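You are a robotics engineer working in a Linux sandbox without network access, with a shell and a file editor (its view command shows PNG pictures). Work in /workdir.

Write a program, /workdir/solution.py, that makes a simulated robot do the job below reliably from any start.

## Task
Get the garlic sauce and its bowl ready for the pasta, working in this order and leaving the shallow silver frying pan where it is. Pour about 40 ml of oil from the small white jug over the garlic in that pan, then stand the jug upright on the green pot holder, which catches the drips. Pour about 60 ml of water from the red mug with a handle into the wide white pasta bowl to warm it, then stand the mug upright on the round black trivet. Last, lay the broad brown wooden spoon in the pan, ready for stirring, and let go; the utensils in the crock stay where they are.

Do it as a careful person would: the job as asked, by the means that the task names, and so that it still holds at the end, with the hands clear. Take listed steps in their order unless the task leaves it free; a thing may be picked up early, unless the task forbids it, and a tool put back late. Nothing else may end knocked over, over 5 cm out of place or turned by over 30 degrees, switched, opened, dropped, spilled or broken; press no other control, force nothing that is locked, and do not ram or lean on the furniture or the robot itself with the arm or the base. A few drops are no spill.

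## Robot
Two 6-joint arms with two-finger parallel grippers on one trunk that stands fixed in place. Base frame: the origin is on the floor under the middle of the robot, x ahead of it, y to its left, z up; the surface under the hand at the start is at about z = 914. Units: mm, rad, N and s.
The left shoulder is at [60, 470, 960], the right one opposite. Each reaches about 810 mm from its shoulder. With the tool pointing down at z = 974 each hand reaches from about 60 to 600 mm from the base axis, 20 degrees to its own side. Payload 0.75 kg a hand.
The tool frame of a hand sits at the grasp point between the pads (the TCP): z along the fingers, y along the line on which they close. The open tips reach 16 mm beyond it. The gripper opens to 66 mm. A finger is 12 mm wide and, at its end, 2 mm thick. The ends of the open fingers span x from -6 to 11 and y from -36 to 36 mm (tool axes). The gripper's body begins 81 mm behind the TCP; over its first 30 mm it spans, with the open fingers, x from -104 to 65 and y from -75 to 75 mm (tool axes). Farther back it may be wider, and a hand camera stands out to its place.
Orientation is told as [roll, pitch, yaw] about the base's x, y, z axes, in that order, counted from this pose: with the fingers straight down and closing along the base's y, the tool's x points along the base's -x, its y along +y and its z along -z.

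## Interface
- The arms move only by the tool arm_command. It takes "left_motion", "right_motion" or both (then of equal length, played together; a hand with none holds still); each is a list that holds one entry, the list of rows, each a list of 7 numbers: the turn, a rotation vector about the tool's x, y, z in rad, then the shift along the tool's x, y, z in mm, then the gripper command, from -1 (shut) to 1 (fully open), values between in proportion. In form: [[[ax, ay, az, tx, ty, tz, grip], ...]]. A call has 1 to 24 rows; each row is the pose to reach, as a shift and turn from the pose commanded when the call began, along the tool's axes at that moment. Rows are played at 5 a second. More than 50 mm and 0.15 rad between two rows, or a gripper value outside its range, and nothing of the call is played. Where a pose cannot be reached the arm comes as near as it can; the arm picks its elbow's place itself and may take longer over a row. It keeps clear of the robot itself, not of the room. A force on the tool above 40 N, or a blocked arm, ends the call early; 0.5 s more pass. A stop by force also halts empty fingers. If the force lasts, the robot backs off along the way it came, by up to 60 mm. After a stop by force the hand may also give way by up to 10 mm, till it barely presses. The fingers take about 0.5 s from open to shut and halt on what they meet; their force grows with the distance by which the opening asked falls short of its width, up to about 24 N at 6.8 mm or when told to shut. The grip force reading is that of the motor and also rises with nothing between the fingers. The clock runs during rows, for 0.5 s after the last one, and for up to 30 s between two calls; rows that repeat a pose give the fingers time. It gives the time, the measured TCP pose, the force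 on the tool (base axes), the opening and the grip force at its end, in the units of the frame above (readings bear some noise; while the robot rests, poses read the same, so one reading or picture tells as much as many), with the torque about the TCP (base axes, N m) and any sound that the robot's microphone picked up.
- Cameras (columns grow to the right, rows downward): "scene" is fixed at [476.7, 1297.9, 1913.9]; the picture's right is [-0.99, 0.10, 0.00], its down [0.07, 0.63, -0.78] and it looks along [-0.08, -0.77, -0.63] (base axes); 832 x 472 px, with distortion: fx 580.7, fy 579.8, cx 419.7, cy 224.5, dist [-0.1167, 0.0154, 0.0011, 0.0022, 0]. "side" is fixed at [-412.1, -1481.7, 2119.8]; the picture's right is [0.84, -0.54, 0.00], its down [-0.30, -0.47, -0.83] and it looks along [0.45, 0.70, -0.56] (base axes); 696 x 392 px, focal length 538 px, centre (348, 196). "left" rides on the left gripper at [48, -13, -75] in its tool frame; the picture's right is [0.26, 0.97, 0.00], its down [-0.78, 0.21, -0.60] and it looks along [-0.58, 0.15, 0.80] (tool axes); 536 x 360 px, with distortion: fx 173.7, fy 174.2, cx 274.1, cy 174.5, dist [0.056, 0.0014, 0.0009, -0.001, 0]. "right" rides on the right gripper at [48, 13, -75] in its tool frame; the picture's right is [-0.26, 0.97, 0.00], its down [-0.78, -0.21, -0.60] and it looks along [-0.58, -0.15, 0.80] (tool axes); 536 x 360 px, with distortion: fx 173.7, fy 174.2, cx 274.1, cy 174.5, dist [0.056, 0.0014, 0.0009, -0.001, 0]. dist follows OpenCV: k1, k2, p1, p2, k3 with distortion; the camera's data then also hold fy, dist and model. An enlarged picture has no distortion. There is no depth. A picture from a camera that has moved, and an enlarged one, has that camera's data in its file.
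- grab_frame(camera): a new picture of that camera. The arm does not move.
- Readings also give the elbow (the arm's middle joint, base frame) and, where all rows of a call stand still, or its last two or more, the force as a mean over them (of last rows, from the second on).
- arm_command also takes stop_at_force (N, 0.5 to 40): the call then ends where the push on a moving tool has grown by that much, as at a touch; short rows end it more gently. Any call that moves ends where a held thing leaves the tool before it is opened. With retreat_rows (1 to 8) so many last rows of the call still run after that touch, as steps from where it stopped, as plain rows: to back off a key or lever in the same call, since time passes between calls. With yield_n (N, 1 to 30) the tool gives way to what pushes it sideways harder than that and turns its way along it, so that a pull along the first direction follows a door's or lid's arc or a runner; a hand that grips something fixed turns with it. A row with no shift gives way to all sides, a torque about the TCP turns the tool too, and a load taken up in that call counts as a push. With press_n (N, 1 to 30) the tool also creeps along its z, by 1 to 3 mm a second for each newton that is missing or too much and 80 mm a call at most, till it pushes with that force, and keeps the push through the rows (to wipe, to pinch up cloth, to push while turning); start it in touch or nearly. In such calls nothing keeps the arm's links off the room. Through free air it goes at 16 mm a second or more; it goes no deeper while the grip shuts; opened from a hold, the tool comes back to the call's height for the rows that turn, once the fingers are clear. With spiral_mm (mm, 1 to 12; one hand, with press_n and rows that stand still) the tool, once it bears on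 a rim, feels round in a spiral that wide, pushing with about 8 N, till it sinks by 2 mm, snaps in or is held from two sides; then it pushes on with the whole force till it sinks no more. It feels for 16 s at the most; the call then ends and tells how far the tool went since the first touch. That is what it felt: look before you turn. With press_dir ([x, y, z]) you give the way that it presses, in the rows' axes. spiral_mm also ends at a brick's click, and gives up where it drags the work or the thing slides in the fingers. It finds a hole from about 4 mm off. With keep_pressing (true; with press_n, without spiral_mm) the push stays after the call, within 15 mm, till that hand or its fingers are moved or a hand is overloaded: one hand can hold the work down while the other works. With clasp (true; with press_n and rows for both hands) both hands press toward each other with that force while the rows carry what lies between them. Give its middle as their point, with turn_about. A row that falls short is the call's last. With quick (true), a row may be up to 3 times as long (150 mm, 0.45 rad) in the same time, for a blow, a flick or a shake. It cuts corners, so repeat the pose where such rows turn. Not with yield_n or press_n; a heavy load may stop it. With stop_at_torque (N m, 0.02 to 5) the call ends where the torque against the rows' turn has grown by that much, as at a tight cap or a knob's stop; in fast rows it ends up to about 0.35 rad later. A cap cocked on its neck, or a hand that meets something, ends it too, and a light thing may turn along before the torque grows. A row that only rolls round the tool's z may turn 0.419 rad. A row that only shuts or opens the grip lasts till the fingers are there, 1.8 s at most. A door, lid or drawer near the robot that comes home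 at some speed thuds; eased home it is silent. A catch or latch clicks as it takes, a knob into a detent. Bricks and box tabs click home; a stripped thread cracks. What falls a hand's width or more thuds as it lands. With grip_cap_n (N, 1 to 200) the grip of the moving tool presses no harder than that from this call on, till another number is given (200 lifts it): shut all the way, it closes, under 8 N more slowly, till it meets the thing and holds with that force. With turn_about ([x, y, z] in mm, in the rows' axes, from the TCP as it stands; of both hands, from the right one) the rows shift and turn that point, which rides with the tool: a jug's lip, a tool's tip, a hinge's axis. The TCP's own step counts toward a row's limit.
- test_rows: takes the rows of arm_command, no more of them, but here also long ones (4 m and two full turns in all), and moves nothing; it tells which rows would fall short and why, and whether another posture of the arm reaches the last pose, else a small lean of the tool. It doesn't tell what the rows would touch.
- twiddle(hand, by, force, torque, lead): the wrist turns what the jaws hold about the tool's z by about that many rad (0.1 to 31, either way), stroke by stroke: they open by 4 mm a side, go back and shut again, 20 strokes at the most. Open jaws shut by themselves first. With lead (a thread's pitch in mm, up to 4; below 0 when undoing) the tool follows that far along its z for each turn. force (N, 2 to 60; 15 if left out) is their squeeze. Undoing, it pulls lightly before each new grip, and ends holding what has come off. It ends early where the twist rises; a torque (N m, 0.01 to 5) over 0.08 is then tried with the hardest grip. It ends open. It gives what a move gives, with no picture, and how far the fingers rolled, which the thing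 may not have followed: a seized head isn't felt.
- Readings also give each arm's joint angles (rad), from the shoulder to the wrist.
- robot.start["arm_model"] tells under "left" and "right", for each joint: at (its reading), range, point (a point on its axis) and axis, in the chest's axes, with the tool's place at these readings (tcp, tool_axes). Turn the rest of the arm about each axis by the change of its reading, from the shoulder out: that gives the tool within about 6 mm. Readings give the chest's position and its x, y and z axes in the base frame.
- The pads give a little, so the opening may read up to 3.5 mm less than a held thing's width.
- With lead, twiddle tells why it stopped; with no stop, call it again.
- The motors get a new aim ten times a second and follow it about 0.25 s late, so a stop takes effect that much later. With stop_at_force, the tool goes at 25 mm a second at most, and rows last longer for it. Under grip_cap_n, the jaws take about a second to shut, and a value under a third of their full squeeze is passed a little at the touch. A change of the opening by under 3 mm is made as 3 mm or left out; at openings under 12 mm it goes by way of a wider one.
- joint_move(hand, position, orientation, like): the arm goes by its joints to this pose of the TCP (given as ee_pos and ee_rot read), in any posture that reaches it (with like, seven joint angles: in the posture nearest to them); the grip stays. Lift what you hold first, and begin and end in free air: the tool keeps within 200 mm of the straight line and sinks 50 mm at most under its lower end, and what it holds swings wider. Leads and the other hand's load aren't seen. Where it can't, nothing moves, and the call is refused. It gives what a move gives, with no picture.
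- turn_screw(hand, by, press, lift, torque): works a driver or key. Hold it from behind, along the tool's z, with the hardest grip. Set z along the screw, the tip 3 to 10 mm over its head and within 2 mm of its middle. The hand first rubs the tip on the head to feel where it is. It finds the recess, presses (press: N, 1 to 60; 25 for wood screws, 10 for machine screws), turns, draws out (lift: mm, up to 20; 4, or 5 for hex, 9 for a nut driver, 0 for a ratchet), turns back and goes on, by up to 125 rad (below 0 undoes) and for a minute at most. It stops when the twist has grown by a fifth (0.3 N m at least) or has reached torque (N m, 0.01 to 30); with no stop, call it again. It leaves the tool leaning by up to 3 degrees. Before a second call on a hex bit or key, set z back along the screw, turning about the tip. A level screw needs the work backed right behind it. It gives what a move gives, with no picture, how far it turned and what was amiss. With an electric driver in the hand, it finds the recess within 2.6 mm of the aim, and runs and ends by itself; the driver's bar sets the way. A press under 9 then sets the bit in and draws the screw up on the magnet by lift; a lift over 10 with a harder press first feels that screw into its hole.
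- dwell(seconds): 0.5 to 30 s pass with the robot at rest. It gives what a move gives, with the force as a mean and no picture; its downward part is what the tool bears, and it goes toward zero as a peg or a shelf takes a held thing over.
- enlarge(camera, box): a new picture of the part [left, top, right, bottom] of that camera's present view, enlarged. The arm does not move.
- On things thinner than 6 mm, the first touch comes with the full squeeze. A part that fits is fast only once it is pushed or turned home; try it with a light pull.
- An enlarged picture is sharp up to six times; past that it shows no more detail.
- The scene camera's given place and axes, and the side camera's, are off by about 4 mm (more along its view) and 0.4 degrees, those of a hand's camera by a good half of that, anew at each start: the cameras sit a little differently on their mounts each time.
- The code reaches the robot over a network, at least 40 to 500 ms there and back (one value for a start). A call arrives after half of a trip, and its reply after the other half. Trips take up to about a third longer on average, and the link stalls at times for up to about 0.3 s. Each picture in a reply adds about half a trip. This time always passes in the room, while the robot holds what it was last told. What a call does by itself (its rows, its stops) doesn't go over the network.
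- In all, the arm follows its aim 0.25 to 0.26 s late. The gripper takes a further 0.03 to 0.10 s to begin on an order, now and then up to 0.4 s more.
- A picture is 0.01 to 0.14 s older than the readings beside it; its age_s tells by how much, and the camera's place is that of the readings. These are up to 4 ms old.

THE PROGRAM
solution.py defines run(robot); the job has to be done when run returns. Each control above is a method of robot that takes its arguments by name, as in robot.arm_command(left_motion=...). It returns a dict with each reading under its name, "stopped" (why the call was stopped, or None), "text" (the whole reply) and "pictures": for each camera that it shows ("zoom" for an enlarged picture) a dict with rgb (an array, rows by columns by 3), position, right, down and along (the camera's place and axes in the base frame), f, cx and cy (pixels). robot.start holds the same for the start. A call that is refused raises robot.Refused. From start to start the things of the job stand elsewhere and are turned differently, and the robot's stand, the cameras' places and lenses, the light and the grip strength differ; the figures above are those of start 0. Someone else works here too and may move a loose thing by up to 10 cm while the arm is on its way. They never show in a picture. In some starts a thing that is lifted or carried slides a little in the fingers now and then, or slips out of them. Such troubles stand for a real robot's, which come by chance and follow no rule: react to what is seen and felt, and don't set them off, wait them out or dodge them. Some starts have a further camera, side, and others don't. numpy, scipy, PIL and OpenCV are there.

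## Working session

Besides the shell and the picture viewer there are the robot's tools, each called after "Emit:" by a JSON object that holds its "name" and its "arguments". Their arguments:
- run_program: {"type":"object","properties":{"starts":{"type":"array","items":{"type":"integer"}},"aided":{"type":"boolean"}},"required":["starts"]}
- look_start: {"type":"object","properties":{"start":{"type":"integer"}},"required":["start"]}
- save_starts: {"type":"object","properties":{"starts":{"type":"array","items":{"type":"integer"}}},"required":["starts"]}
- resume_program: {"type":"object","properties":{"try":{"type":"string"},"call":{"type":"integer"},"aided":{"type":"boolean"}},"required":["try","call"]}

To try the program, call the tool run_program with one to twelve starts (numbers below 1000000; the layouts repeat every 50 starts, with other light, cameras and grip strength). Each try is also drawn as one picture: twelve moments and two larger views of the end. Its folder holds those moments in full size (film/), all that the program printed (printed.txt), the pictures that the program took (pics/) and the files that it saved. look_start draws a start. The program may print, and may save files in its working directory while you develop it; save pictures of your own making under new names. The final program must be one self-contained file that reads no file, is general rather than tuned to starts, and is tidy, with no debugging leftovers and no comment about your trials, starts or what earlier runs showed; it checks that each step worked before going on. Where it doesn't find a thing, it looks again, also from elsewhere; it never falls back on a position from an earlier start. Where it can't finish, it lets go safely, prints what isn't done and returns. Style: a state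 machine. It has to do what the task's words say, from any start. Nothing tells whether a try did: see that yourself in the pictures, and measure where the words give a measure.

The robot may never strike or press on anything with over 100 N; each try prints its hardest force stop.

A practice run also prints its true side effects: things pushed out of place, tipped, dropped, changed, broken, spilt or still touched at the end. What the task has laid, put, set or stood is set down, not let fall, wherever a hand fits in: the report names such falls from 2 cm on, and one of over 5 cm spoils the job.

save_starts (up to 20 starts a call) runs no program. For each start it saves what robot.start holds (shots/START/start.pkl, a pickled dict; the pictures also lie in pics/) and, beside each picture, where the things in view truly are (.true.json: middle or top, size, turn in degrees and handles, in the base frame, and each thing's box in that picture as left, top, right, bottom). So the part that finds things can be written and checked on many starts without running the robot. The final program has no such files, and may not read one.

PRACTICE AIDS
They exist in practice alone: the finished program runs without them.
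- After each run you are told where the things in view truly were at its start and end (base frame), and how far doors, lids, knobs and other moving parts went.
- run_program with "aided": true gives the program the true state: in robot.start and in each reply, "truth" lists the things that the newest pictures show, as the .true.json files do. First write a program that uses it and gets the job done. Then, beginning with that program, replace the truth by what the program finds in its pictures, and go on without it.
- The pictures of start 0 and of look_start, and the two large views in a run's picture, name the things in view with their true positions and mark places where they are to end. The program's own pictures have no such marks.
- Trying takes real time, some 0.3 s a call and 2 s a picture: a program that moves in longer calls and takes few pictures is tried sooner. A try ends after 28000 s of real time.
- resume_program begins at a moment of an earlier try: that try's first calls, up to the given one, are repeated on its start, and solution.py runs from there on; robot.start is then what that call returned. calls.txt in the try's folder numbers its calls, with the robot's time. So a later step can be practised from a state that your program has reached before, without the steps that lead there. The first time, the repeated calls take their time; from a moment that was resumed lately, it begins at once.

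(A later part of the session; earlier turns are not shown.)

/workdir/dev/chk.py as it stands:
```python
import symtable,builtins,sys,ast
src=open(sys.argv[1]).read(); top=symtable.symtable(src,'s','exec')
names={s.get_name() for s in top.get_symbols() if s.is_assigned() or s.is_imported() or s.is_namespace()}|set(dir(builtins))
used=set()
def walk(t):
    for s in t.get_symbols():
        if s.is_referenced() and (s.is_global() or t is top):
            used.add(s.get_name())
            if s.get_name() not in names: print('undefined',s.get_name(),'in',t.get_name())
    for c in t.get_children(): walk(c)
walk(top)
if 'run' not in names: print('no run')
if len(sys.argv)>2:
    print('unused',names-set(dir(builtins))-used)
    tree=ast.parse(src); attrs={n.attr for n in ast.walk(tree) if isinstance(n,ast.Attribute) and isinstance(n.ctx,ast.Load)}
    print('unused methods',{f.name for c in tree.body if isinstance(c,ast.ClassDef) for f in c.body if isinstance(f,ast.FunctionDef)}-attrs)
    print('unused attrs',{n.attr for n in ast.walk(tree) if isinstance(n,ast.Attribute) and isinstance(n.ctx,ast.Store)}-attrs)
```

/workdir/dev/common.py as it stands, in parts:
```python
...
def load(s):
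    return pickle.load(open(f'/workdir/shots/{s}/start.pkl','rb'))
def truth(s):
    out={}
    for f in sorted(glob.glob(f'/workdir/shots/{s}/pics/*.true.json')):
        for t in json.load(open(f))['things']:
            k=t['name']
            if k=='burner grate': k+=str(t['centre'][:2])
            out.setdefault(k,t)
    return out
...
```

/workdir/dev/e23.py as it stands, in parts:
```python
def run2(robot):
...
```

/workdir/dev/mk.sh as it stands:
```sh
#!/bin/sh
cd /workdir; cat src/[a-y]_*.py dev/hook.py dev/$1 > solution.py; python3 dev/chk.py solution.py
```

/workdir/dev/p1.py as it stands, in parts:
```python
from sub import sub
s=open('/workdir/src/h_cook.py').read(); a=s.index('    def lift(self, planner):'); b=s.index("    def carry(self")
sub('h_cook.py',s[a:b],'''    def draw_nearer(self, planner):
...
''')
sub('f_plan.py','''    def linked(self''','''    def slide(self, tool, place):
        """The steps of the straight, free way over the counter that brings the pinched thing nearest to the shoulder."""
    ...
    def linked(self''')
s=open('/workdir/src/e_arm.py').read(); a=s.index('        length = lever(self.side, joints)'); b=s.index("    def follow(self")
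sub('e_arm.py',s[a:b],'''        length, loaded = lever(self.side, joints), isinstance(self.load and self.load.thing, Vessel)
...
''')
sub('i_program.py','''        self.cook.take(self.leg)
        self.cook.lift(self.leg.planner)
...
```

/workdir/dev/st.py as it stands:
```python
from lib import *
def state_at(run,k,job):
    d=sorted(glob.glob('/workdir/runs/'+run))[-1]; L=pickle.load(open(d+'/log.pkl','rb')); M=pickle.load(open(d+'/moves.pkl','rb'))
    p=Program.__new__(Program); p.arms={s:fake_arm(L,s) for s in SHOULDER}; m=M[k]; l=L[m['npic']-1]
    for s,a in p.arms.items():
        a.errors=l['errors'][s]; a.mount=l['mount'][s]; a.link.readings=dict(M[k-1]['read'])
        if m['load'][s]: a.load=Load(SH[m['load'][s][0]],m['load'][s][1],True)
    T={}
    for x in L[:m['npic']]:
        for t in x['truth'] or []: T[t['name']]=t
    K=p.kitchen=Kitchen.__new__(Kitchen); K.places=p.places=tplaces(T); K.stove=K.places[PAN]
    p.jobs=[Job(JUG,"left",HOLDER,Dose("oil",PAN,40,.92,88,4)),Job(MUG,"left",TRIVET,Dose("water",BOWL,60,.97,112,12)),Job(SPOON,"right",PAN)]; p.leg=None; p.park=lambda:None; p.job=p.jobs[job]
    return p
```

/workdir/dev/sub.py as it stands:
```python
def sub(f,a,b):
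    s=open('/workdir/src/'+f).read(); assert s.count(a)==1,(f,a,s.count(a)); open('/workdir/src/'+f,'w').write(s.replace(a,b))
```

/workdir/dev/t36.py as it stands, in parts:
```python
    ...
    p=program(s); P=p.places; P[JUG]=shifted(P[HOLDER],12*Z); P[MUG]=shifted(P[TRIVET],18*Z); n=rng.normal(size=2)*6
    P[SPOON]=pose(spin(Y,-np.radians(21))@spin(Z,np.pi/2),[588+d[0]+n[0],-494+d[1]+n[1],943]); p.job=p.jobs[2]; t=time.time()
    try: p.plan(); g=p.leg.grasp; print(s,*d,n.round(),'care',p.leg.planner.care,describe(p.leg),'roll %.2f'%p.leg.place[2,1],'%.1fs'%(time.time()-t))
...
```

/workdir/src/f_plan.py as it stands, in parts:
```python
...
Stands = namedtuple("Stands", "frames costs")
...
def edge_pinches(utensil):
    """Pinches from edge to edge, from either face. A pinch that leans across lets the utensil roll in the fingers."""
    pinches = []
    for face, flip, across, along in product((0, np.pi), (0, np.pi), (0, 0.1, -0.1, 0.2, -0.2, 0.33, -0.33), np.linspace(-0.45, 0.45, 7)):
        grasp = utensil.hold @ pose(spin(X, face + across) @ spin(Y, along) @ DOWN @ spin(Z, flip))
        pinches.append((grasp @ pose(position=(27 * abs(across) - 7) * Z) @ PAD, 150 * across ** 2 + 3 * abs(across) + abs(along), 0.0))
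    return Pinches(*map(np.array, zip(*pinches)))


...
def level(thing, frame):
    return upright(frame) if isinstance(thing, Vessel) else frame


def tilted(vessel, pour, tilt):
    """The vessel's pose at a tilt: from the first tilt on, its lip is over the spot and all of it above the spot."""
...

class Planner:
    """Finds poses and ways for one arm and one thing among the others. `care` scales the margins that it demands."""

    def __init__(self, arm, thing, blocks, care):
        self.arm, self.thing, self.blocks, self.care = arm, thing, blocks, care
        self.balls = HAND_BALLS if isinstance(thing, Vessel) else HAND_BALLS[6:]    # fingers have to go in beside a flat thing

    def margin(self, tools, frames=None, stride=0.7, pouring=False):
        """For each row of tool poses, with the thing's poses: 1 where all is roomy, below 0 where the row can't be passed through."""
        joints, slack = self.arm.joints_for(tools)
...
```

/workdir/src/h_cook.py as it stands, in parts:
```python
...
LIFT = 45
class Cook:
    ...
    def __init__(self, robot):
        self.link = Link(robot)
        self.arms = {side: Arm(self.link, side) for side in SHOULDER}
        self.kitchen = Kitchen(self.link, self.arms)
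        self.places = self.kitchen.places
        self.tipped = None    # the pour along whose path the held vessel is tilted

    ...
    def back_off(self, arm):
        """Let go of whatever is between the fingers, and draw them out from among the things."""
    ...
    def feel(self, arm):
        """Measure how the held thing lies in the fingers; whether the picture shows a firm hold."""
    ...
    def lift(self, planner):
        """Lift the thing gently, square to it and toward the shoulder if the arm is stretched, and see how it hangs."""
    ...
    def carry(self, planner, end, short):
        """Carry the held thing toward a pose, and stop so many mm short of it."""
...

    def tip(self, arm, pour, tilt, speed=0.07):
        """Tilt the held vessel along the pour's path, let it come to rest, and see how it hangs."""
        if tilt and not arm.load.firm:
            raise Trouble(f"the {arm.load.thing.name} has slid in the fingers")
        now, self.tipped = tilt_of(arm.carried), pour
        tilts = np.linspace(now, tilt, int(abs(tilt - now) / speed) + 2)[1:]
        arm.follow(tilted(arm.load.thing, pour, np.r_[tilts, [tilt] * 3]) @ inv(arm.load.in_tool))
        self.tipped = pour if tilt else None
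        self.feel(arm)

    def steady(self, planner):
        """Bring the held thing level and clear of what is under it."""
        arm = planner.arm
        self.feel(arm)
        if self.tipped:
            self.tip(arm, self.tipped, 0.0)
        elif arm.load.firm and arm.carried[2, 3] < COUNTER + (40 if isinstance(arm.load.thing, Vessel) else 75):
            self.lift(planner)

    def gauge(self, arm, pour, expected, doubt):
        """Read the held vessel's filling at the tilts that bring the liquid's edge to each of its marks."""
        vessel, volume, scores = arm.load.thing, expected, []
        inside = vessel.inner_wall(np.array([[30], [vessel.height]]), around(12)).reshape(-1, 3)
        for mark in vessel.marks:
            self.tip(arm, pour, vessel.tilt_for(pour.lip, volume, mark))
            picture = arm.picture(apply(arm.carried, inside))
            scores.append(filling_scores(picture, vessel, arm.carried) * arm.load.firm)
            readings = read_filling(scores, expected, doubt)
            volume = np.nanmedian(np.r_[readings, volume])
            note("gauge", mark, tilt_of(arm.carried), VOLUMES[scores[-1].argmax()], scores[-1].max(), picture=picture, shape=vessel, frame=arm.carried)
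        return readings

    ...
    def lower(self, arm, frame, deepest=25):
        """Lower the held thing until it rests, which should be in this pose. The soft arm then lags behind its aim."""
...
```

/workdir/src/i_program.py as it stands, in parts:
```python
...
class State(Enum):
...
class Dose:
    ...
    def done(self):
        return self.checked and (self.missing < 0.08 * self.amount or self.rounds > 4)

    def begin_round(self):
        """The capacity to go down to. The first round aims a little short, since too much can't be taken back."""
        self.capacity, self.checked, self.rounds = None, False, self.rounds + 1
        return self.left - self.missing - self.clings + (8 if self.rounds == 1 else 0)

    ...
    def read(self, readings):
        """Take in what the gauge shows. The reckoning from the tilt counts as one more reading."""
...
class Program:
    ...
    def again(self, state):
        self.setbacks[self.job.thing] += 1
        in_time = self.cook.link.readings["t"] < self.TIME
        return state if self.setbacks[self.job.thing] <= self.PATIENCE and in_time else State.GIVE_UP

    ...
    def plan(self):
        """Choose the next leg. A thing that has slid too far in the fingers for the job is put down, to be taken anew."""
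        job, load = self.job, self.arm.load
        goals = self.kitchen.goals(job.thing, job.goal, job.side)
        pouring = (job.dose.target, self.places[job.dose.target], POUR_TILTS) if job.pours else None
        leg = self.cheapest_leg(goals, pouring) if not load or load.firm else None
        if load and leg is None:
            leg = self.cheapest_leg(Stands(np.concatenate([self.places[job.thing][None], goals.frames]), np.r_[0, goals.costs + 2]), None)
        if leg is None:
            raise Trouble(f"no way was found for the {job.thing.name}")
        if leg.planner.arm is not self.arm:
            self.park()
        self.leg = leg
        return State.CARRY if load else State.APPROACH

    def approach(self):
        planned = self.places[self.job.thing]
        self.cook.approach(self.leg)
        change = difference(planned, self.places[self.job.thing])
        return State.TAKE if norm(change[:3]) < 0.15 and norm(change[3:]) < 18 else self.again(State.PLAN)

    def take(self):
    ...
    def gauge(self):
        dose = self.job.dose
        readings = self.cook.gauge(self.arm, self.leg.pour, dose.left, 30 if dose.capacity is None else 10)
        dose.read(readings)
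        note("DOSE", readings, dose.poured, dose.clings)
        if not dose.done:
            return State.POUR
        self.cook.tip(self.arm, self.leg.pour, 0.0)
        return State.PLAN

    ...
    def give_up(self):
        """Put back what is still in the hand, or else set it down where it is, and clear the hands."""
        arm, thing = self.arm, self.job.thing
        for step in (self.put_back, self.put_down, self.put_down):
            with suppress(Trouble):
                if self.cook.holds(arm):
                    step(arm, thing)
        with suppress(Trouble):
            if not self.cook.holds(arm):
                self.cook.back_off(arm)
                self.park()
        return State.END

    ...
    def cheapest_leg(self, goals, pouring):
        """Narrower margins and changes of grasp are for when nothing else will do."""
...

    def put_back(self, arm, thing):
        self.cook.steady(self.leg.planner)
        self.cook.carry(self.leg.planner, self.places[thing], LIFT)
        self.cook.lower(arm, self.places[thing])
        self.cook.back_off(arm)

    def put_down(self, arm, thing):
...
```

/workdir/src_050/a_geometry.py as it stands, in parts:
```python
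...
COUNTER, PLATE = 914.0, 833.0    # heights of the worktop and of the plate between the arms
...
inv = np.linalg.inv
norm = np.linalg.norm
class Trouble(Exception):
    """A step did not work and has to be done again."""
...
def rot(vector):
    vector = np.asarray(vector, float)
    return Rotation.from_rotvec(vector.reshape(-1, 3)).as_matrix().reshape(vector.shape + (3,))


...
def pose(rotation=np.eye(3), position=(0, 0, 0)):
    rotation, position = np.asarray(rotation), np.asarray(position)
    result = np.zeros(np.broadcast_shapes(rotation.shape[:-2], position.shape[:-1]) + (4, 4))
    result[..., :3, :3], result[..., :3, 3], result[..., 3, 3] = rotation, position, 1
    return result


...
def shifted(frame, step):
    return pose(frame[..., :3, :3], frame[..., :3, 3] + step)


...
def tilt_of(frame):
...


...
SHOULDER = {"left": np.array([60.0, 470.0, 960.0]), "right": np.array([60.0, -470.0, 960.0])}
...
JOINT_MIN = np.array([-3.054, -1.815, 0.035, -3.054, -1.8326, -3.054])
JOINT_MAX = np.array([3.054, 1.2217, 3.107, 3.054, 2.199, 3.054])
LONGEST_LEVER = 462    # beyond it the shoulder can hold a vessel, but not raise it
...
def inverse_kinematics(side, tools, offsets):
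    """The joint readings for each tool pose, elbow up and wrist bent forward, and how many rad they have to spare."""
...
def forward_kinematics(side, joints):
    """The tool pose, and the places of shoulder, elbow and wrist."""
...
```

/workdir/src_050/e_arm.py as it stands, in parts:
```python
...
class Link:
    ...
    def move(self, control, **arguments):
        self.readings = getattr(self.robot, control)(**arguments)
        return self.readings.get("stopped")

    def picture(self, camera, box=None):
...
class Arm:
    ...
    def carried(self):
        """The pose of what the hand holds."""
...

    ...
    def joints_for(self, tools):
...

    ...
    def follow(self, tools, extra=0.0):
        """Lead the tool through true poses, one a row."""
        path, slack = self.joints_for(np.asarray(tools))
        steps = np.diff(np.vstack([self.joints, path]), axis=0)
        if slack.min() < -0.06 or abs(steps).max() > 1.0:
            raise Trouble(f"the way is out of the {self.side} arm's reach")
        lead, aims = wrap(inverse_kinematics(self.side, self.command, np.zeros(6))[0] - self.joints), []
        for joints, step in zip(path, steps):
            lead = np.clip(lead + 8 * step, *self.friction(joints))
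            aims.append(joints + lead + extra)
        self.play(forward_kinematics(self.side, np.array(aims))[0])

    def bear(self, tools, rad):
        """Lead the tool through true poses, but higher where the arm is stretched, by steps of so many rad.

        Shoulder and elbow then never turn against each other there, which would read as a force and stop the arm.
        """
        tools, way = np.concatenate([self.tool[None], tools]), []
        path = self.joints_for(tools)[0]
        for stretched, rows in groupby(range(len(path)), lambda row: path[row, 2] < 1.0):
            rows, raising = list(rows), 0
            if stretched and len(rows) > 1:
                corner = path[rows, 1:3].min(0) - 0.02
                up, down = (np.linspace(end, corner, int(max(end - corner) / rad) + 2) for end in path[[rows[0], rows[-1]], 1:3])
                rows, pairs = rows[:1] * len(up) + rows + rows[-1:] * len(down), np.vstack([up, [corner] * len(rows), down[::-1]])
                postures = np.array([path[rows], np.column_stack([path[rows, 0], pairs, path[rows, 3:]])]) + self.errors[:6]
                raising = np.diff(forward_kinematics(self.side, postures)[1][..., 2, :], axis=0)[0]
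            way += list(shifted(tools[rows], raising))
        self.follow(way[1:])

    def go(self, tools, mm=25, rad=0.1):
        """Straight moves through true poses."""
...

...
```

```bash
cd /workdir/dev; export OMP_NUM_THREADS=1; cat > t72.py <<'E'
from lib import *
for s,ks in ((114,range(-7,0)),(115,range(-11,0))):
    M=pickle.load(open('/workdir/runs/053_start%d/moves.pkl'%s,'rb'))
    for k in ks:
        m=M[k]; r=m['read']; print(s,len(M)+k,m['control'],len(m['args'].get('left_motion',[[]])[0]),'t %.0f'%r['t'],np.delete(r['left_joint angles'],2),np.array(r['left_ee_pos']),r['left_finger_gap'],r.get('stopped'))
E
python3 t72.py; tail -3 ../runs/053_start114/notes.txt | cut -c1-150;  grep -A14 'head -156' ../runs/053_start114/notes.txt | cut -c1-130
```

```text
114 92 arm_command 2 t 246 [ 0.59  0.48  1.16 -0.26  1.05 -2.63] [ 565.2  185.3 1002.6] 32.9 None
114 93 arm_command 5 t 249 [ 0.59  0.48  1.16 -0.26  1.05 -2.63] [ 564.7  185.6 1001.6] 6.9 None
114 94 arm_command 9 t 251 [ 0.58  0.49  1.   -0.23  1.21 -2.67] [ 565.8  187.7 1041.1] 6.9 None
114 95 arm_command 24 t 258 [ 0.58  0.44  1.06 -0.43  1.76 -1.2 ] [ 485.7  290.3 1047.6] 6.9 None
114 96 arm_command 24 t 263 [ 0.35  0.43  0.86 -0.17  2.15 -0.35] [ 454.5  358.9 1102.2] 6.9 None
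114 97 arm_command 24 t 264 [ 0.28  0.42  0.88 -0.1   2.15 -0.17] [ 454.7  372.1 1099.4] 6.9 None
114 98 arm_command 22 t 265 [ 0.26  0.42  0.87 -0.07  2.14 -0.11] [ 457.   377.2 1101.3] 6.9 None
115 90 arm_command 2 t 275 [-0.18 -0.4   2.04 -0.1   1.03 -3.06] [ 379.8  544.7 1062. ] 5.4 None
115 91 arm_command 2 t 276 [-0.18 -0.4   2.05 -0.1   1.02 -3.06] [ 379.6  545.2 1058.4] 5.4 None
115 92 arm_command 2 t 277 [-0.18 -0.4   2.05 -0.1   1.02 -3.06] [ 379.6  545.  1056.4] 5.4 None
115 93 arm_command 2 t 278 [-0.18 -0.4   2.06 -0.1   1.   -3.06] [ 379.9  544.9 1053.9] 5.4 None
115 94 arm_command 2 t 279 [-0.18 -0.4   2.07 -0.1   0.99 -3.06] [ 379.8  545.5 1051.1] 5.4 None
115 95 arm_command 2 t 281 [-0.18 -0.4   2.08 -0.1   0.98 -3.06] [ 380.5  545.8 1049.8] 5.4 None
115 96 arm_command 2 t 282 [-0.16 -0.4   2.07 -0.14  0.98 -3.06] [ 383.   545.5 1054.1] 5.4 None
115 97 arm_command 5 t 284 [-0.16 -0.4   2.07 -0.14  0.98 -3.06] [ 383.6  544.7 1055.4] 33.5 None
115 98 arm_command 10 t 286 [-0.06 -0.53  1.89 -0.2   1.26 -3.05] [ 349.4  524.  1142.3] 33.1 None
115 99 joint_move 0 t 288 [-0.78 -0.55  1.8  -0.1   1.48 -1.53] [ 231.   665.6 1156.2] 33.1 None
115 100 joint_move 0 t 290 [-1.49 -0.59  1.72 -0.01  1.69 -0.  ] [  76.   686.9 1181.3] 33.1 None
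 99   73 in hand support 0.40 [ 0.1  -0.31  0.23] tip [17.83 30.46 75.15] tilt 4.7 gap 6.9 #93
 99   73 STATE GIVE_UP mug 
 99   73 in hand support 0.40 [ 0.11 -0.   -0.1 ] tip [17.75 30.37 74.97] tilt 4.8 gap 6.9 #94
 95   69 plan 1 0 1.3  left az   65 lean 0.44 sight 0.0 lip -180 head -156 spot [409. 590. 978.] rise 20 pull   0 place [614. 334.
 95   69 STATE CARRY mug 
 99   70 in hand support 0.40 [ 0.78 -1.34  0.49] tip [17.65 30.9  76.4 ] tilt 4.4 gap 6.9 #81
 99   70 moved? bowl 1.242 [0.62 0.31 0.31] [-1.45 -1.41] 
 99   70 STATE GAUGE mug 
 99   70 STATE RECOVER mug 
 99   70 in hand support 0.41 [-0.01 -0.54  0.16] tip [17.63 30.8  76.25] tilt 4.0 gap 6.9 #85
 99   70 STATE RECOVER mug 
 99   71 in hand support 0.40 [ 0.55 -0.12  0.25] tip [17.81 30.55 75.54] tilt 4.4 gap 6.9 #86
 99   71 STATE RECOVER mug 
 99   71 in hand support 0.41 [ 0.15  0.13 -0.05] tip [17.9  30.61 75.45] tilt 4.6 gap 6.9 #87
 99   71 STATE RECOVER mug 
 99   71 in hand support 0.40 [ 0.08 -0.01  0.11] tip [17.97 30.44 75.23] tilt 4.7 gap 6.9 #88
 99   71 STATE RECOVER mug 
 99   72 in hand support 0.39 [-0.27 -0.13  0.07] tip [17.83 30.57 75.68] tilt 4.4 gap 6.9 #89
```

```bash
cd /workdir/dev; export OMP_NUM_THREADS=1; tail -22 ../runs/053_start114/calls.txt | cut -c1-260 | head -9; cat > t73.py <<'E'
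from st import *
M=pickle.load(open('/workdir/runs/053_start114/moves.pkl','rb'))
for k in (95,96,97,98):
    m=M[k]; rows=np.array(m['args']['left_motion'][0]); P=m['before']['left']@pose(rot(rows[:,:3]),rows[:,3:6]); q,sl=inverse_kinematics('left',P,np.zeros(6))
    print(k,{a:b for a,b in m['read'].items() if not a.startswith(('left','right','chest'))})
    for i in range(0,len(q),5): print('  ',i,q[i],P[i,:3,3].round(),sl[i].round(2))
E
python3 t73.py
```

```text
173 248.6 s arm_command
174 248.7 s grab_frame
175 251.4 s arm_command
176 251.4 s grab_frame
177 257.8 s arm_command
178 263.1 s arm_command
179 264.5 s arm_command
180 265.4 s arm_command
181 265.5 s grab_frame
95 {'stopped': None, 't': 257.8}
   0 [ 0.57  0.41  1.01 -0.21  1.19 -2.68] [ 561.  194. 1086.] 0.37
   5 [ 0.6   0.34  1.12 -0.35  1.26 -2.3 ] [ 538.  220. 1082.] 0.76
   10 [ 0.62  0.32  1.16 -0.43  1.38 -1.95] [ 518.  244. 1080.] 0.82
   15 [ 0.62  0.38  1.13 -0.47  1.52 -1.64] [ 509.  263. 1061.] 0.68
   20 [ 0.6   0.4   1.08 -0.46  1.68 -1.36] [ 494.  280. 1060.] 0.52
96 {'stopped': None, 't': 263.1}
   0 [ 0.57  0.43  1.03 -0.43  1.8  -1.14] [ 486.  295. 1059.] 0.4
   5 [ 0.52  0.42  0.95 -0.39  1.93 -0.94] [ 474.  313. 1086.] 0.27
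   10 [ 0.52  0.39  0.83 -0.41  2.06 -1.  ] [ 458.  323. 1133.] 0.14
   15 [ 0.47  0.39  0.83 -0.34  2.13 -0.76] [ 448.  338. 1131.] 0.07
   20 [ 0.38  0.39  0.83 -0.23  2.2  -0.46] [ 441.  357. 1129.] 0.0
97 {'stopped': None, 't': 264.5}
   0 [ 0.3   0.39  0.83 -0.13  2.22 -0.22] [ 439.  373. 1128.] -0.03
   5 [0.19 0.39 0.83 0.01 2.23 0.08] [ 443.  394. 1127.] -0.03
   10 [0.08 0.39 0.83 0.13 2.2  0.36] [ 452.  420. 1126.] -0.0
   15 [-0.05  0.39  0.83  0.23  2.16  0.62] [ 463.  451. 1127.] 0.04
   20 [-0.05  0.45  0.94  0.21  2.06  0.59] [ 479.  454. 1071.] 0.14
98 {'stopped': None, 't': 265.4}
   0 [-0.1   0.39  1.02  0.24  1.98  0.67] [ 478.  467. 1075.] 0.22
   5 [-0.23  0.33  1.11  0.31  1.88  0.88] [ 477.  507. 1075.] 0.32
   10 [-0.35  0.27  1.2   0.36  1.78  1.08] [ 471.  548. 1076.] 0.42
   15 [-0.48  0.2   1.3   0.4   1.67  1.28] [ 461.  590. 1077.] 0.53
   20 [-0.53  0.28  1.24  0.41  1.63  1.42] [ 478.  621. 1066.] 0.57
```

```bash
cd /workdir/dev; export OMP_NUM_THREADS=1; python3 - <<'E'
from lib import *
print([j['range'] for j in load(0)['arm_model']['left']['joints']] if 'joints' in load(0)['arm_model']['left'] else load(0)['arm_model']['left'])
M=pickle.load(open('/workdir/runs/053_start114/moves.pkl','rb'))
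open('e24.py','w').write('''def run2(robot):
    def show(r): print(r['t'],r['stopped'],r['left_joint angles'],r['left_ee_pos'],'|',r['text'].split('t:')[0][:600],'|',r['text'][-300:])
    rows=%r
    print(robot.start['text'][:500])
    print(robot.test_rows(left_motion=[rows])['text'][:900])
    show(robot.arm_command(left_motion=[rows]))
    show(robot.arm_command(left_motion=[[[0,0,0,0,0,0,-1]]*5]))
'''%np.round(M[97]['args']['left_motion'][0],4).tolist())
mx=[]
for d in glob.glob('/workdir/runs/0[345]*/moves.pkl'):
    for m in pickle.load(open(d,'rb')):
        for s in SHOULDER: mx.append(np.delete(m['read'][s+'_joint angles'],2))
mx=np.array(mx); print(mx.min(0),mx.max(0),np.sort(mx[:,4])[-12:])
E
./mk.sh e24.py
```

```text
{'at': [0.85661, 0.05934, 0.0, 1.06779, 0.0, 2.02493, 0.85416], 'range': [[-3.05433, 3.05433], [-1.81514, 1.22173], [0.0, 0.0], [0.03491, 3.10669], [-3.05433, 3.05433], [-1.8326, 2.19911], [-3.05433, 3.05433]], 'point': [[60.0, 470.0, -48.0], [60.0, 470.0, 0.0], [60.0, 470.0, 0.0], [110.6, 411.6, 295.9], [228.9, 275.1, 381.8], [288.1, 206.9, 424.7], [287.4, 207.7, 320.0]], 'axis': [[0.0, 0.0, -1.0], [0.7556, 0.655, 0.0], [0.0, 0.0, 0.0], [0.7556, 0.655, 0.0], [-0.5917, 0.6825, -0.4292], [0.7556, 0.6551, 0.0], [0.0069, -0.0079, 0.9999]], 'slides': [False, False, False, False, False, False, False], 'tcp': [286.8, 208.5, 225.0], 'tool_axes': [[-1.0, 0.0015, 0.0061], [0.0016, 1.0, 0.0079], [-0.0061, 0.0079, -1.0]]}
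[-1.51 -0.63  0.27 -2.19  0.17 -3.07] [2.1  0.87 2.52 2.25 2.18 3.06] [2.1  2.11 2.13 2.13 2.13 2.13 2.14 2.15 2.15 2.18 2.18 2.18]
```

Emit:
{"name": "resume_program", "arguments": {"try": "053_start114", "call": 178}}

```text
start 114: the program ran to its end; ended at 266 s after 3 calls; force stops 0; side effects: mug is still touched; picture: runs/054_start114/film.png
truly, at the start (base frame, mm): milk jug middle [400.0, 132.0, 964.0], turned -90.0 degrees; frying pan middle [429.0, -192.0, 978.0], turned -118.0 degrees; pot holder middle [410.0, 330.0, 920.0], turned -90.0 degrees; mug middle [584.0, 159.0, 961.0], turned 7.0 degrees; pasta bowl middle [427.0, 592.0, 936.0], turned -162.0 degrees; trivet middle [610.0, 330.0, 923.0], turned -90.0 degrees; wooden spoon middle [588.0, -494.0, 943.0], turned -90.0 degrees; burner grate middle [472.0, -538.0, 922.0], turned -90.0 degrees; front right burner knob middle [303.0, -519.0, 838.0], turned to 0.0 degrees (shut 0.0, open 165.0); back right burner knob middle [303.0, -619.0, 838.0], turned to 0.0 degrees (shut 0.0, open 165.0); oven knob middle [303.0, -317.0, 838.0], turned to 0.0 degrees (shut 0.0, open 265.0); back left burner knob middle [303.0, -15.0, 838.0], turned to 0.0 degrees (shut 0.0, open 165.0); stock pot lid middle [699.0, -538.0, 1094.0], turned 0.0 degrees; burner grate middle [472.0, -100.0, 922.0], turned -90.0 degrees; stock pot middle [699.0, -538.0, 1003.0], turned 0.0 degrees
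truly, at the end (base frame, mm): milk jug middle [412.0, 326.0, 975.0], turned -59.0 degrees; frying pan middle [429.0, -192.0, 978.0], turned -118.0 degrees; pot holder middle [410.0, 330.0, 920.0], turned -90.0 degrees; mug middle [451.0, 408.0, 1067.0], turned -174.0 degrees; pasta bowl middle [427.0, 592.0, 936.0], turned -162.0 degrees; trivet middle [610.0, 330.0, 923.0], turned -90.0 degrees; wooden spoon middle [588.0, -494.0, 943.0], turned -90.0 degrees; fettuccine nest middle [753.0, 425.0, 937.0], turned 10.0 degrees; top drawer middle [602.0, 371.0, 785.0], slid to 0.0 (shut 0.0, open 575.0); salt shaker middle [770.0, 275.0, 958.0], turned -90.0 degrees; garlic dish middle [720.0, 150.0, 937.0], turned -90.0 degrees; blue plate middle [800.0, 425.0, 922.0], turned -90.0 degrees; fettuccine nest middle [823.0, 384.0, 937.0], turned -90.0 degrees; fettuccine nest middle [823.0, 466.0, 937.0], turned -40.0 degrees; garlic bulb middle [745.0, 650.0, 952.0], turned -90.0 degrees; chopping board middle [697.0, 660.0, 920.0], turned -87.0 degrees
truly, parts that move: front right burner knob turns from 0 (shut) to 165 (open) degrees: 0 at the start, 0 to 0 on the way, 0 at the end; back right burner knob turns from 0 (shut) to 165 (open) degrees: 0 at the start, 0 to 0 on the way, 0 at the end; oven knob turns from 0 (shut) to 265 (open) degrees: 0 at the start, 0 to 0 on the way, 0 at the end; back left burner knob turns from 0 (shut) to 165 (open) degrees: 0 at the start, 0 to 0 on the way, 0 at the end; hood light knob turns from 0 (shut) to 90 (open) degrees: 90 at the start, 90 to 90 on the way, 90 at the end; front left burner knob turns from 0 (shut) to 165 (open) degrees: 0 at the start, 0 to 0 on the way, 0 at the end; top drawer slides from 0 (shut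) to 575 (open) mm: 0 at the start, 0 to 0 on the way, 0 at the end; second drawer slides from 0 (shut) to 575 (open) mm: 0 at the start, 0 to 0 on the way, 0 at the end
t: 263.1
left_ee_pos: [454.4, 358.8, 1102.1]
left_ee_rot: [0.065, 0.326, -0.607]
left_contact_force: [19.4, -5.6, -6.4]
left_torque: [-1.32, -4.08, -0.77]
left_finger_gap: 6.9
left_grip_force: 33.2
left_joint angles: [0.346, 0.429, 0.0, 0.86, -0.173, 2.145, -0.346]
left_elbow: [229.1, 409.0, 1208.1]
left hand out of reach, approached as far as the arm can: row 24 (row 24: joint 5 at its end (1 is at the shoulder); short by 4.0 mm and 0.07 rad)
right_ee_pos: [75.5, -684.1, 1186.6]
right_ee_rot: [
left hand would fall short: row 4, 5 (row 4: joint 5 at its end (1 is at the shoulder); short by 5.0 mm and 0.07 rad; another posture of the arm reaches the last pose)
264.5 None [0.281, 0.422, 0.0, 0.878, -0.098, 2.145, -0.168] [455.2, 372.8, 1099.7] |  | _grip_force: 0.0
right_joint angles: [-1.501, -0.597, 0.0, 1.705, 0.002, 1.702, -0.003]
right_elbow: [51.9, -351.0, 1241.9]
left joints allow a turn about the tool's z of: [2.793, -3.142]
chest position: [-0.0, 0.1, 960.0]
chest axes: [[1.0, 0.0, -0.0001], [0.0, 1.0, -0.0001], [0.0001, 0.0001, 1.0]]
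266.1 None [0.281, 0.421, 0.0, 0.878, -0.098, 2.145, -0.168] [455.0, 372.9, 1099.9] |  | _grip_force: 0.0
right_joint angles: [-1.501, -0.597, 0.0, 1.705, 0.002, 1.702, -0.003]
right_elbow: [51.9, -351.0, 1241.9]
left joints allow a turn about the tool's z of: [2.793, -3.142]
chest position: [-0.0, 0.1, 960.0]
chest axes: [[1.0, 0.0, -0.0001], [0.0, 1.0, -0.0001], [0.0001, 0.0001, 1.0]]
```

```bash
cd /workdir/dev; export OMP_NUM_THREADS=1; python3 - <<'E'
from sub import sub
sub('a_geometry.py','3.054, 2.199, 3.054])','3.054, 2.145, 3.054])')
sub('e_arm.py','''        return self.readings.get("stopped")
''','''        return self.readings.get("stopped") or ("fell short" if "hand out of reach" in self.readings["text"] else None)
''')
sub('e_arm.py','aims.append(joints + lead + extra)','aims.append(np.clip(joints + lead + extra, JOINT_MIN, JOINT_MAX))')
sub('e_arm.py','''            rows, raising = list(rows), 0
''','''            rows = list(rows)
            part = tools[rows]
''')
sub('e_arm.py','''                raising = np.diff(forward_kinematics(self.side, postures)[1][..., 2, :], axis=0)[0]
            way += list(shifted(tools[rows], raising))
''','''                higher = shifted(tools[rows], np.diff(forward_kinematics(self.side, postures)[1][..., 2, :], axis=0)[0])
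                joints, slack = self.joints_for(higher)
                part = higher if slack.min() > 0.02 and abs(joints - path[rows]).max() < 1 else part
            way += list(part)
''')
s=open('/workdir/src/h_cook.py').read()
a=s.index('    def tip(self'); b=s.index('    def gauge(self')
s=s[:a]+'''    def tip(self, arm, pour, tilt, speed=0.07):
        """Tilt the held vessel along the pour's path, let it come to rest, and see how it hangs."""
        if not arm.load.firm:
            raise Trouble(f"the {arm.load.thing.name} has slid in the fingers")
        self.tipped = self.tipped or (pour, arm.load.in_tool)
        arm.follow(tilting(arm.load.thing, pour, arm.tool, arm.load.in_tool, tilt, speed))
        self.feel(arm)

    def tip_back(self, arm):
        """Bring the tilted vessel level. If it has slid so that this is out of reach, the hand goes back as it came."""
        pour, as_it_came = self.tipped
        ways = [tilting(arm.load.thing, pour, arm.tool, in_tool, 0.0, 0.07) for in_tool in (arm.load.in_tool, as_it_came)]
        arm.go(max(ways, key=lambda way: min(arm.joints_for(way)[1].min(), 0)), 48, 0.1)
        self.tipped = None
        self.feel(arm)

    def steady(self, planner):
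        """Bring the held thing level and clear of what is under it."""
        arm = planner.arm
        self.feel(arm)
        if self.tipped and tilt_of(arm.carried) > 0.25:
            self.tip_back(arm)
        elif arm.load.firm and arm.carried[2, 3] < COUNTER + (40 if isinstance(arm.load.thing, Vessel) else 75):
            self.lift(planner)
        self.tipped = None

'''+s[b:]
open('/workdir/src/h_cook.py','w').write(s)
sub('h_cook.py','''self.tipped = None    # the pour along whose path the held vessel is tilted''','''self.tipped = None    # the pour along whose path the held vessel is tilted, and how it lay in the hand at first''')
sub('f_plan.py','''class Planner:
''','''def tilting(vessel, pour, tool, in_tool, tilt, speed):
    """The tool's poses, one a row, that lead from this one along the pour's path to a tilt, and rest there."""
    now = tilt_of(tool @ in_tool)
    return tilted(vessel, pour, np.r_[np.linspace(now, tilt, int(abs(tilt - now) / speed) + 2)[1:], [tilt] * 3]) @ inv(in_tool)


class Planner:
''')
sub('i_program.py','self.cook.tip(self.arm, self.leg.pour, 0.0)','self.cook.tip_back(self.arm)')
sub('i_program.py','''        if load and leg is None:
            leg = self.cheapest_leg(Stands(np.concatenate([self.places[job.thing][None], goals.frames]), np.r_[0, goals.costs + 2]), None)
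        if leg is None:
            raise Trouble(f"no way was found for the {job.thing.name}")
''','''        leg = leg or self.way_out()
''')
sub('i_program.py','''    def put_back(self, arm, thing):
        self.cook.steady(self.leg.planner)
        self.cook.carry(self.leg.planner, self.places[thing], LIFT)
        self.cook.lower(arm, self.places[thing])
        self.cook.back_off(arm)
''','''    def way_out(self):
        """A leg that leaves the held thing where it was taken from, or else on its goal."""
        job, goals = self.job, self.kitchen.goals(self.job.thing, self.job.goal, self.job.side)
        stands = Stands(np.concatenate([self.places[job.thing][None], goals.frames]), np.r_[0, goals.costs + 2])
        leg = self.arm.load and self.cheapest_leg(stands, None)
        if not leg:
            raise Trouble(f"no way was found for the {job.thing.name}")
        return leg

    def put_back(self, arm, thing):
        self.cook.steady(self.leg.planner)
        self.leg = self.way_out()
        self.cook.carry(self.leg.planner, self.leg.place, LIFT)
        self.cook.lower(arm, self.leg.place)
        self.cook.back_off(arm)
''')
sub('i_program.py','''The first round aims a little short, since too much can't be taken back."""''','''Each round aims a little short, since too much can't be taken back."""''')
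sub('i_program.py','self.left - self.missing - self.clings + (8 if self.rounds == 1 else 0)','self.left - 0.8 * self.missing - self.clings')
sub('i_program.py','self.missing < 0.08 * self.amount','self.missing < 0.07 * self.amount')
sub('i_program.py','(self.put_back, self.put_down, self.put_down)','(self.put_back, self.put_back, self.put_down, self.put_down)')
E
cd ..; for s in 100 101 110; do echo == $s; sed -n '/examine spoon/,$p' runs/053_start$s/notes.txt | grep -v -e 'moved?' -e 'inf None' -e STATE -e ' lie ' -e 'look spoon support 0.[4-6]' -e ' lower ' | cut -c1-4,10-135 | head -32; done
```

```text
== 100
161 examine spoon [ 530. -548.  939.] 0.552 0.825 [ 534.15 -546.61  935.7 ] [-0.38  0.02  0.93] #137
161 plan 1 0 8.212 right axis [-0.31 -0.17 -0.94] cam 127 place [ 459.91 -218.52  970.1 ] yaw 120 
161 plan 0.5 0 7.912 right axis [-0.31 -0.17 -0.94] cam 127 place [ 459.91 -218.52  970.1 ] yaw 120 
167 miss [ 0.55  0.17 -0.46  1.42  2.33 -1.82] [-0.2, 1.0, 4.4] 
169 miss [ 1.02  0.31 -0.34  0.48  0.27 -1.46] [-11.5, -3.0, -1.0] 
172 miss [ 0.28  0.11 -0.56 -0.28 -0.88  2.74] [-13.7, -0.1, 2.0] 
173 gap 52.2 
173 in hand support 0.46 [ 0.69  0.79 -1.59] tip [ 56.72 -10.59  -2.66] tilt 20.2 gap 52.2 #142
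175 plan 1 0 7.064 right axis [-0.3  -0.96  0.  ] cam 130 place [ 442.98 -225.54 1000.53] yaw 105 
175 plan 0.5 0 7.064 right axis [-0.3  -0.96  0.  ] cam 130 place [ 442.98 -225.54 1000.53] yaw 105 
175 plan 0 0 7.064 right axis [-0.3  -0.96  0.  ] cam 130 place [ 424.8  -227.93 1000.53] yaw 90 
193 laid [  3.23   0.5  -11.7 ] 8.3 
== 101
125 examine spoon [ 530. -494.  939.] 0.576 0.925 [ 528.28 -494.77  943.52] [-0.17 -0.02  0.99] #122
125 plan 0.5 0 22.386 right axis [-0.32 -0.28 -0.9 ] cam 41 place [361.5  -65.17 983.67] yaw -30 
125 plan 0 0 18.899 right axis [-0.32 -0.28 -0.9 ] cam 128 place [ 457.43 -161.11  970.1 ] yaw 120 
125 plan -0.5 0 8.401 right axis [-0.31 -0.17 -0.94] cam 128 place [ 457.43 -161.11  970.1 ] yaw 120 
129 miss [-0.47 -0.05  0.01 -0.19  0.24 -0.15] [10.7, 1.9, -4.4] 
131 miss [-0.63  0.34 -0.06  1.16 -0.74  0.65] [13.1, 3.5, -3.7] 
134 miss [-0.25  0.65 -0.4  -0.6  -1.01  5.54] [-11.7, -2.5, 2.2] 
136 miss [-0.68 -0.16  0.14 -2.35 -0.82  6.01] [9.1, 4.7, 2.7] 
139 miss [-0.87  0.36  0.34 -2.58 -1.41  7.  ] [-14.9, -3.7, 3.6] 
142 miss [ 0.11  0.01  0.23  1.7  -1.54  6.27] [-15.2, -4.0, 3.5] 
143 gap 52.6 
143 in hand support 0.45 [-0.45 -0.18 -0.17] tip [57.58 -8.35  1.62] tilt 17.0 gap 52.6 #130
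144 in hand support 0.39 [-0.02  0.02  0.16] tip [57.57 -8.17  1.67] tilt 17.0 gap 52.6 #131
144 plan 1 0 0.237 right axis [-0.31 -0.16 -0.94] cam 130 place [422.32 -30.06 970.1 ] yaw -90 
152 examine spoon [ 407.22 -246.97  958.69] 0.182 0.187 [ 417.82 -280.03  952.92] [-0.13  0.18 -0.97] #136
152 examine spoon [ 434.34 -444.07  958.69] 0.262 0.85 [ 427.04 -447.54  954.46] [-0.38  0.2   0.91] #137
152 examine spoon [ 380.09 -243.75  939.  ] 0.251 0.859 [ 363.46 -225.05  940.23] [-0.34 -0.21  0.92] #138
152 examine spoon [ 547.6  -313.13  939.  ] 0.153 0.507 [ 550.43 -307.6   940.01] [ 0.06 -0.38 -0.92] #139
156 examine spoon [ 473.42 -456.69  939.  ] 0.56 0.83 [ 472.91 -449.9   933.11] [0.11 0.05 0.99] #143
156 plan 1 0 3.829 right axis [-0.01 -0.1  -1.  ] cam 16 place [ 440.49 -168.12  975.37] yaw 105 
159 miss [ 1.48 -0.47 -0.04  3.05 -0.17 -3.86] [2.8, 0.7, 6.5] 
160 miss [ 1.91  0.12  0.17  0.15  0.88 -1.06] [3.3, 1.0, 6.6] 
161 miss [-0.02  0.12  0.   -1.33 -0.7   9.7 ] [2.4, 1.2, 28.8] 
162 miss [ 0.22  0.09 -0.51 -1.88 -0.65  9.6 ] [-8.6, -3.2, 25.0] 
163 miss [ 0.42 -0.33  0.01 -1.74 -0.55  9.7 ] [0.2, 0.4, 30.4] 
164 miss [-0.17  0.01 -0.04 -1.56 -0.8  10.22] [-2.2, 0.2, 31.8] 
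170 plan 1 0 2.812 right axis [-0.16 -0.09 -0.98] cam 118 place [422.32 -30.06 970.1 ] yaw -90 
174 miss [ 0.32 -0.31 -0.05 -1.35  0.46 -3.24] [2.8, 1.3, 6.1] 
175 miss [ 0.01 -0.14 -0.38  1.   -0.79 -1.18] [1.1, 1.8, 6.1] 
176 miss [ 0.69 -0.41 -0.21  0.68 -1.06  6.48] [3.3, 6.3, 23.2] 
178 miss [-0.23 -0.01  0.08 -0.71 -0.26  6.57] [-13.3, -6.5, -1.7] 
179 miss [ 0.55 -0.07  0.27 -0.09 -0.61  6.52] [3.8, 7.4, 22.6] 
== 110
 97 examine spoon [ 536. -494.  939.] 0.583 0.964 [ 533.66 -497.21  940.68] [-0.18 -0.02  0.98] #98
 97 plan -0.5 0 18.99 right axis [-0.32 -0.28 -0.9 ] cam 126 place [ 458.79 -159.61  970.1 ] yaw 120 
101 miss [-1.34  0.09  0.71  1.17 -1.49 -1.61] [0.3, 0.9, -6.2] 
104 miss [-1.44  0.13  0.24  0.9  -0.19 -2.49] [7.8, 3.1, 2.6] 
107 miss [ 0.6   0.78 -1.92 -1.87 -6.24  7.71] [-13.2, -1.3, 4.1] 
110 miss [ 0.61 -0.07 -0.33 -1.89 -0.39  7.02] [-12.0, -1.6, 0.8] 
112 miss [ 0.03  0.43 -1.42 -1.8  -0.62  7.15] [10.7, 5.2, 0.0] 
116 miss [ 0.45  0.22 -0.98 -4.13 -2.76  7.63] [-13.3, 1.3, 0.1] 
121 plan 1 0 20.73 right axis [-0.46 -0.26 -0.85] cam 134 place [405.49 -30.95 970.1 ] yaw -75 
121 plan 0.5 0 9.605 right axis [-0.45 -0.14 -0.88] cam 135 place [405.49 -30.95 970.1 ] yaw -75 
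121 plan 0 0 4.653 right axis [-0.44 -0.05 -0.9 ] cam 135 place [ 458.79 -159.61  975.37] yaw 120 
126 miss [-0.24  0.4  -0.1  -1.72 -0.62 -1.56] [-0.6, -1.9, -8.7] 
129 miss [-0.13 -0.03 -0.   -0.33  0.05 -1.02] [-13.9, -6.4, -1.4] 
130 miss [ 0.07  0.08 -0.53 -1.73 -0.5   3.73] [-1.3, 5.2, 13.8] 
134 miss [-0.05 -0.3  -0.62 -1.55 -0.14  3.62] [4.3, 5.2, 8.1] 
135 gap 53.5 
135 in hand support 0.44 [ 1.01 -0.2   0.98] tip [57.58 -9.91 -0.29] tilt 12.1 gap 53.5 #113
136 in hand support 0.42 [-0.02 -0.54 -0.37] tip [57.81 -9.75 -0.18] tilt 12.4 gap 53.5 #114
136 plan 1 0 1.613 right axis [-0.45 -0.06 -0.89] cam 137 place [ 458.79 -159.61  975.37] yaw 120 
138 in hand support 0.60 [-0.56 -0.41 -0.01] tip [ 57.99 -10.14  -0.08] tilt 17.5 gap 53.5 #115
140 laid [-0.7   0.47 -3.25] 53.5 
```

```bash
cd /workdir/dev; export OMP_NUM_THREADS=1; python3 - <<'E'
from sub import sub
sub('f_plan.py','(0, 0.1, -0.1, 0.2, -0.2, 0.33, -0.33)','(0, 0.07, -0.07, 0.13, -0.13, 0.2, -0.2, 0.33, -0.33)')
sub('f_plan.py','150 * across ** 2 + 3 * abs(across) + abs(along)','500 * across ** 2 + abs(along)')
sub('i_program.py','''        return State.TAKE if norm(change[:3]) < 0.15 and norm(change[3:]) < 18 else self.again(State.PLAN)
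''','''        as_planned = norm(change[:3]) < (0.15 if isinstance(self.job.thing, Vessel) else 0.05) and norm(change[3:]) < 18
        return State.TAKE if as_planned else self.again(State.PLAN)
''')
E
sed -i 's/np.radians(21)/np.radians(19)/' t36.py; python3 t36.py | cut -c1-150; python3 -c "
from lib import *
T=truth(3)
for k in T:
    if 'pot' in k and 'holder' not in k: print(k,T[k])
print(T['wooden spoon'])"
```

```text
0 -50 -50 [ 1. -1.] care -0.5 right axis [-0.3  -0.04 -0.95] cam 126 place [ 462.12 -213.82  970.1 ] yaw 120 roll 0.00 6.3s
1 -50 0 [4. 1.] care 0 right axis [-0.3  -0.1  -0.95] cam 43 place [ 445.18 -170.84  975.37] yaw 105 roll -0.26 6.0s
2 150 -50 [-3.  2.] care 0 right axis [-0.03 -0.32 -0.95] cam 107 place [ 662.12 -213.82  975.37] yaw 120 roll -0.26 3.3s
3 0 0 [8. 6.] care -0.5 right axis [-0.3  -0.1  -0.95] cam 43 place [ 512.12 -163.82  975.37] yaw 120 roll -0.26 5.5s
4 0 50 [-4. -8.] care 0 right axis [-0.3  -0.04 -0.95] cam 126 place [477.    17.23 970.1 ] yaw -90 roll 0.00 4.0s
5 0 0 [-4.  0.] care 0 right axis [-0.3  -0.04 -0.95] cam 126 place [458.82 -35.16 970.1 ] yaw -75 roll 0.00 4.2s
8 0 50 [-14.  -1.] care 1 right axis [-0.29  0.02 -0.96] cam 126 place [512.12   7.82 975.48] yaw -120 roll 0.26 1.2s
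9 -50 50 [-7. -4.] care 0.5 right axis [-0.3  -0.04 -0.95] cam 126 place [408.82  14.84 970.1 ] yaw -75 roll 0.00 2.7s
10 -50 0 [-3. -2.] care 0 right axis [-0.3  -0.04 -0.95] cam 126 place [408.82 -35.16 970.1 ] yaw -75 roll 0.00 4.6s
12 50 50 [2. 6.] care -0.5 right axis [-0.3  -0.04 -0.95] cam 126 place [562.12   7.82 975.48] yaw -120 roll 0.26 4.2s
16 -50 -50 [-1.  8.] care 0 right axis [-0.3  -0.04 -0.95] cam 126 place [ 462.12 -213.82  970.1 ] yaw 120 roll 0.00 4.7s
21 50 50 [-4.  2.] care 0 right axis [-0.3  -0.04 -0.95] cam 126 place [562.12   7.82 975.48] yaw -120 roll 0.26 2.7s
24 50 -150 [5. 1.] care -0.5 right axis [-0.3  -0.1  -0.95] cam 43 place [ 545.18 -320.84  970.1 ] yaw 105 roll 0.00 6.1s
25 0 -100 [-4. -6.] care 0 right axis [-0.29  0.02 -0.96] cam 126 place [ 458.82 -135.16  970.1 ] yaw -75 roll 0.00 4.8s
30 100 -100 [-3.  1.] care 0 right axis [-0.3  -0.04 -0.95] cam 126 place [ 612.12 -263.82  975.37] yaw 120 roll -0.26 3.7s
31 -50 50 [-6. -1.] care 0 right axis [-0.29  0.02 -0.96] cam 126 place [408.82  14.84 970.1 ] yaw -75 roll 0.00 4.3s
39 50 0 [-1.  3.] care 0 right axis [-0.3  -0.04 -0.95] cam 126 place [562.12 -42.18 975.48] yaw -120 roll 0.26 3.4s
stock pot lid {'name': 'stock pot lid', 'centre': [699.0, -538.0, 1094.0], 'size': [220.0, 220.0, 59.0], 'yaw': 0.0, 'tilt': 0, 'foot_top_z': [1064.0, 1124.0], 'handles': [[699.0, -538.0, 1118.0]]}
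stock pot {'name': 'stock pot', 'centre': [699.0, -538.0, 1003.0], 'size': [278.0, 218.0, 137.0], 'yaw': 0.0, 'tilt': 0, 'foot_top_z': [934.0, 1071.0], 'handles': [[834.0, -538.0, 1041.0], [564.0, -538.0, 1041.0]]}
{'name': 'wooden spoon', 'centre': [588.0, -494.0, 943.0], 'size': [305.0, 72.0, 10.0], 'yaw': -90.0, 'tilt': 21, 'foot_top_z': [922.0, 963.0]}
```

```bash
cd /workdir/dev; ./mk.sh none.py
```

```text
(no output)
```

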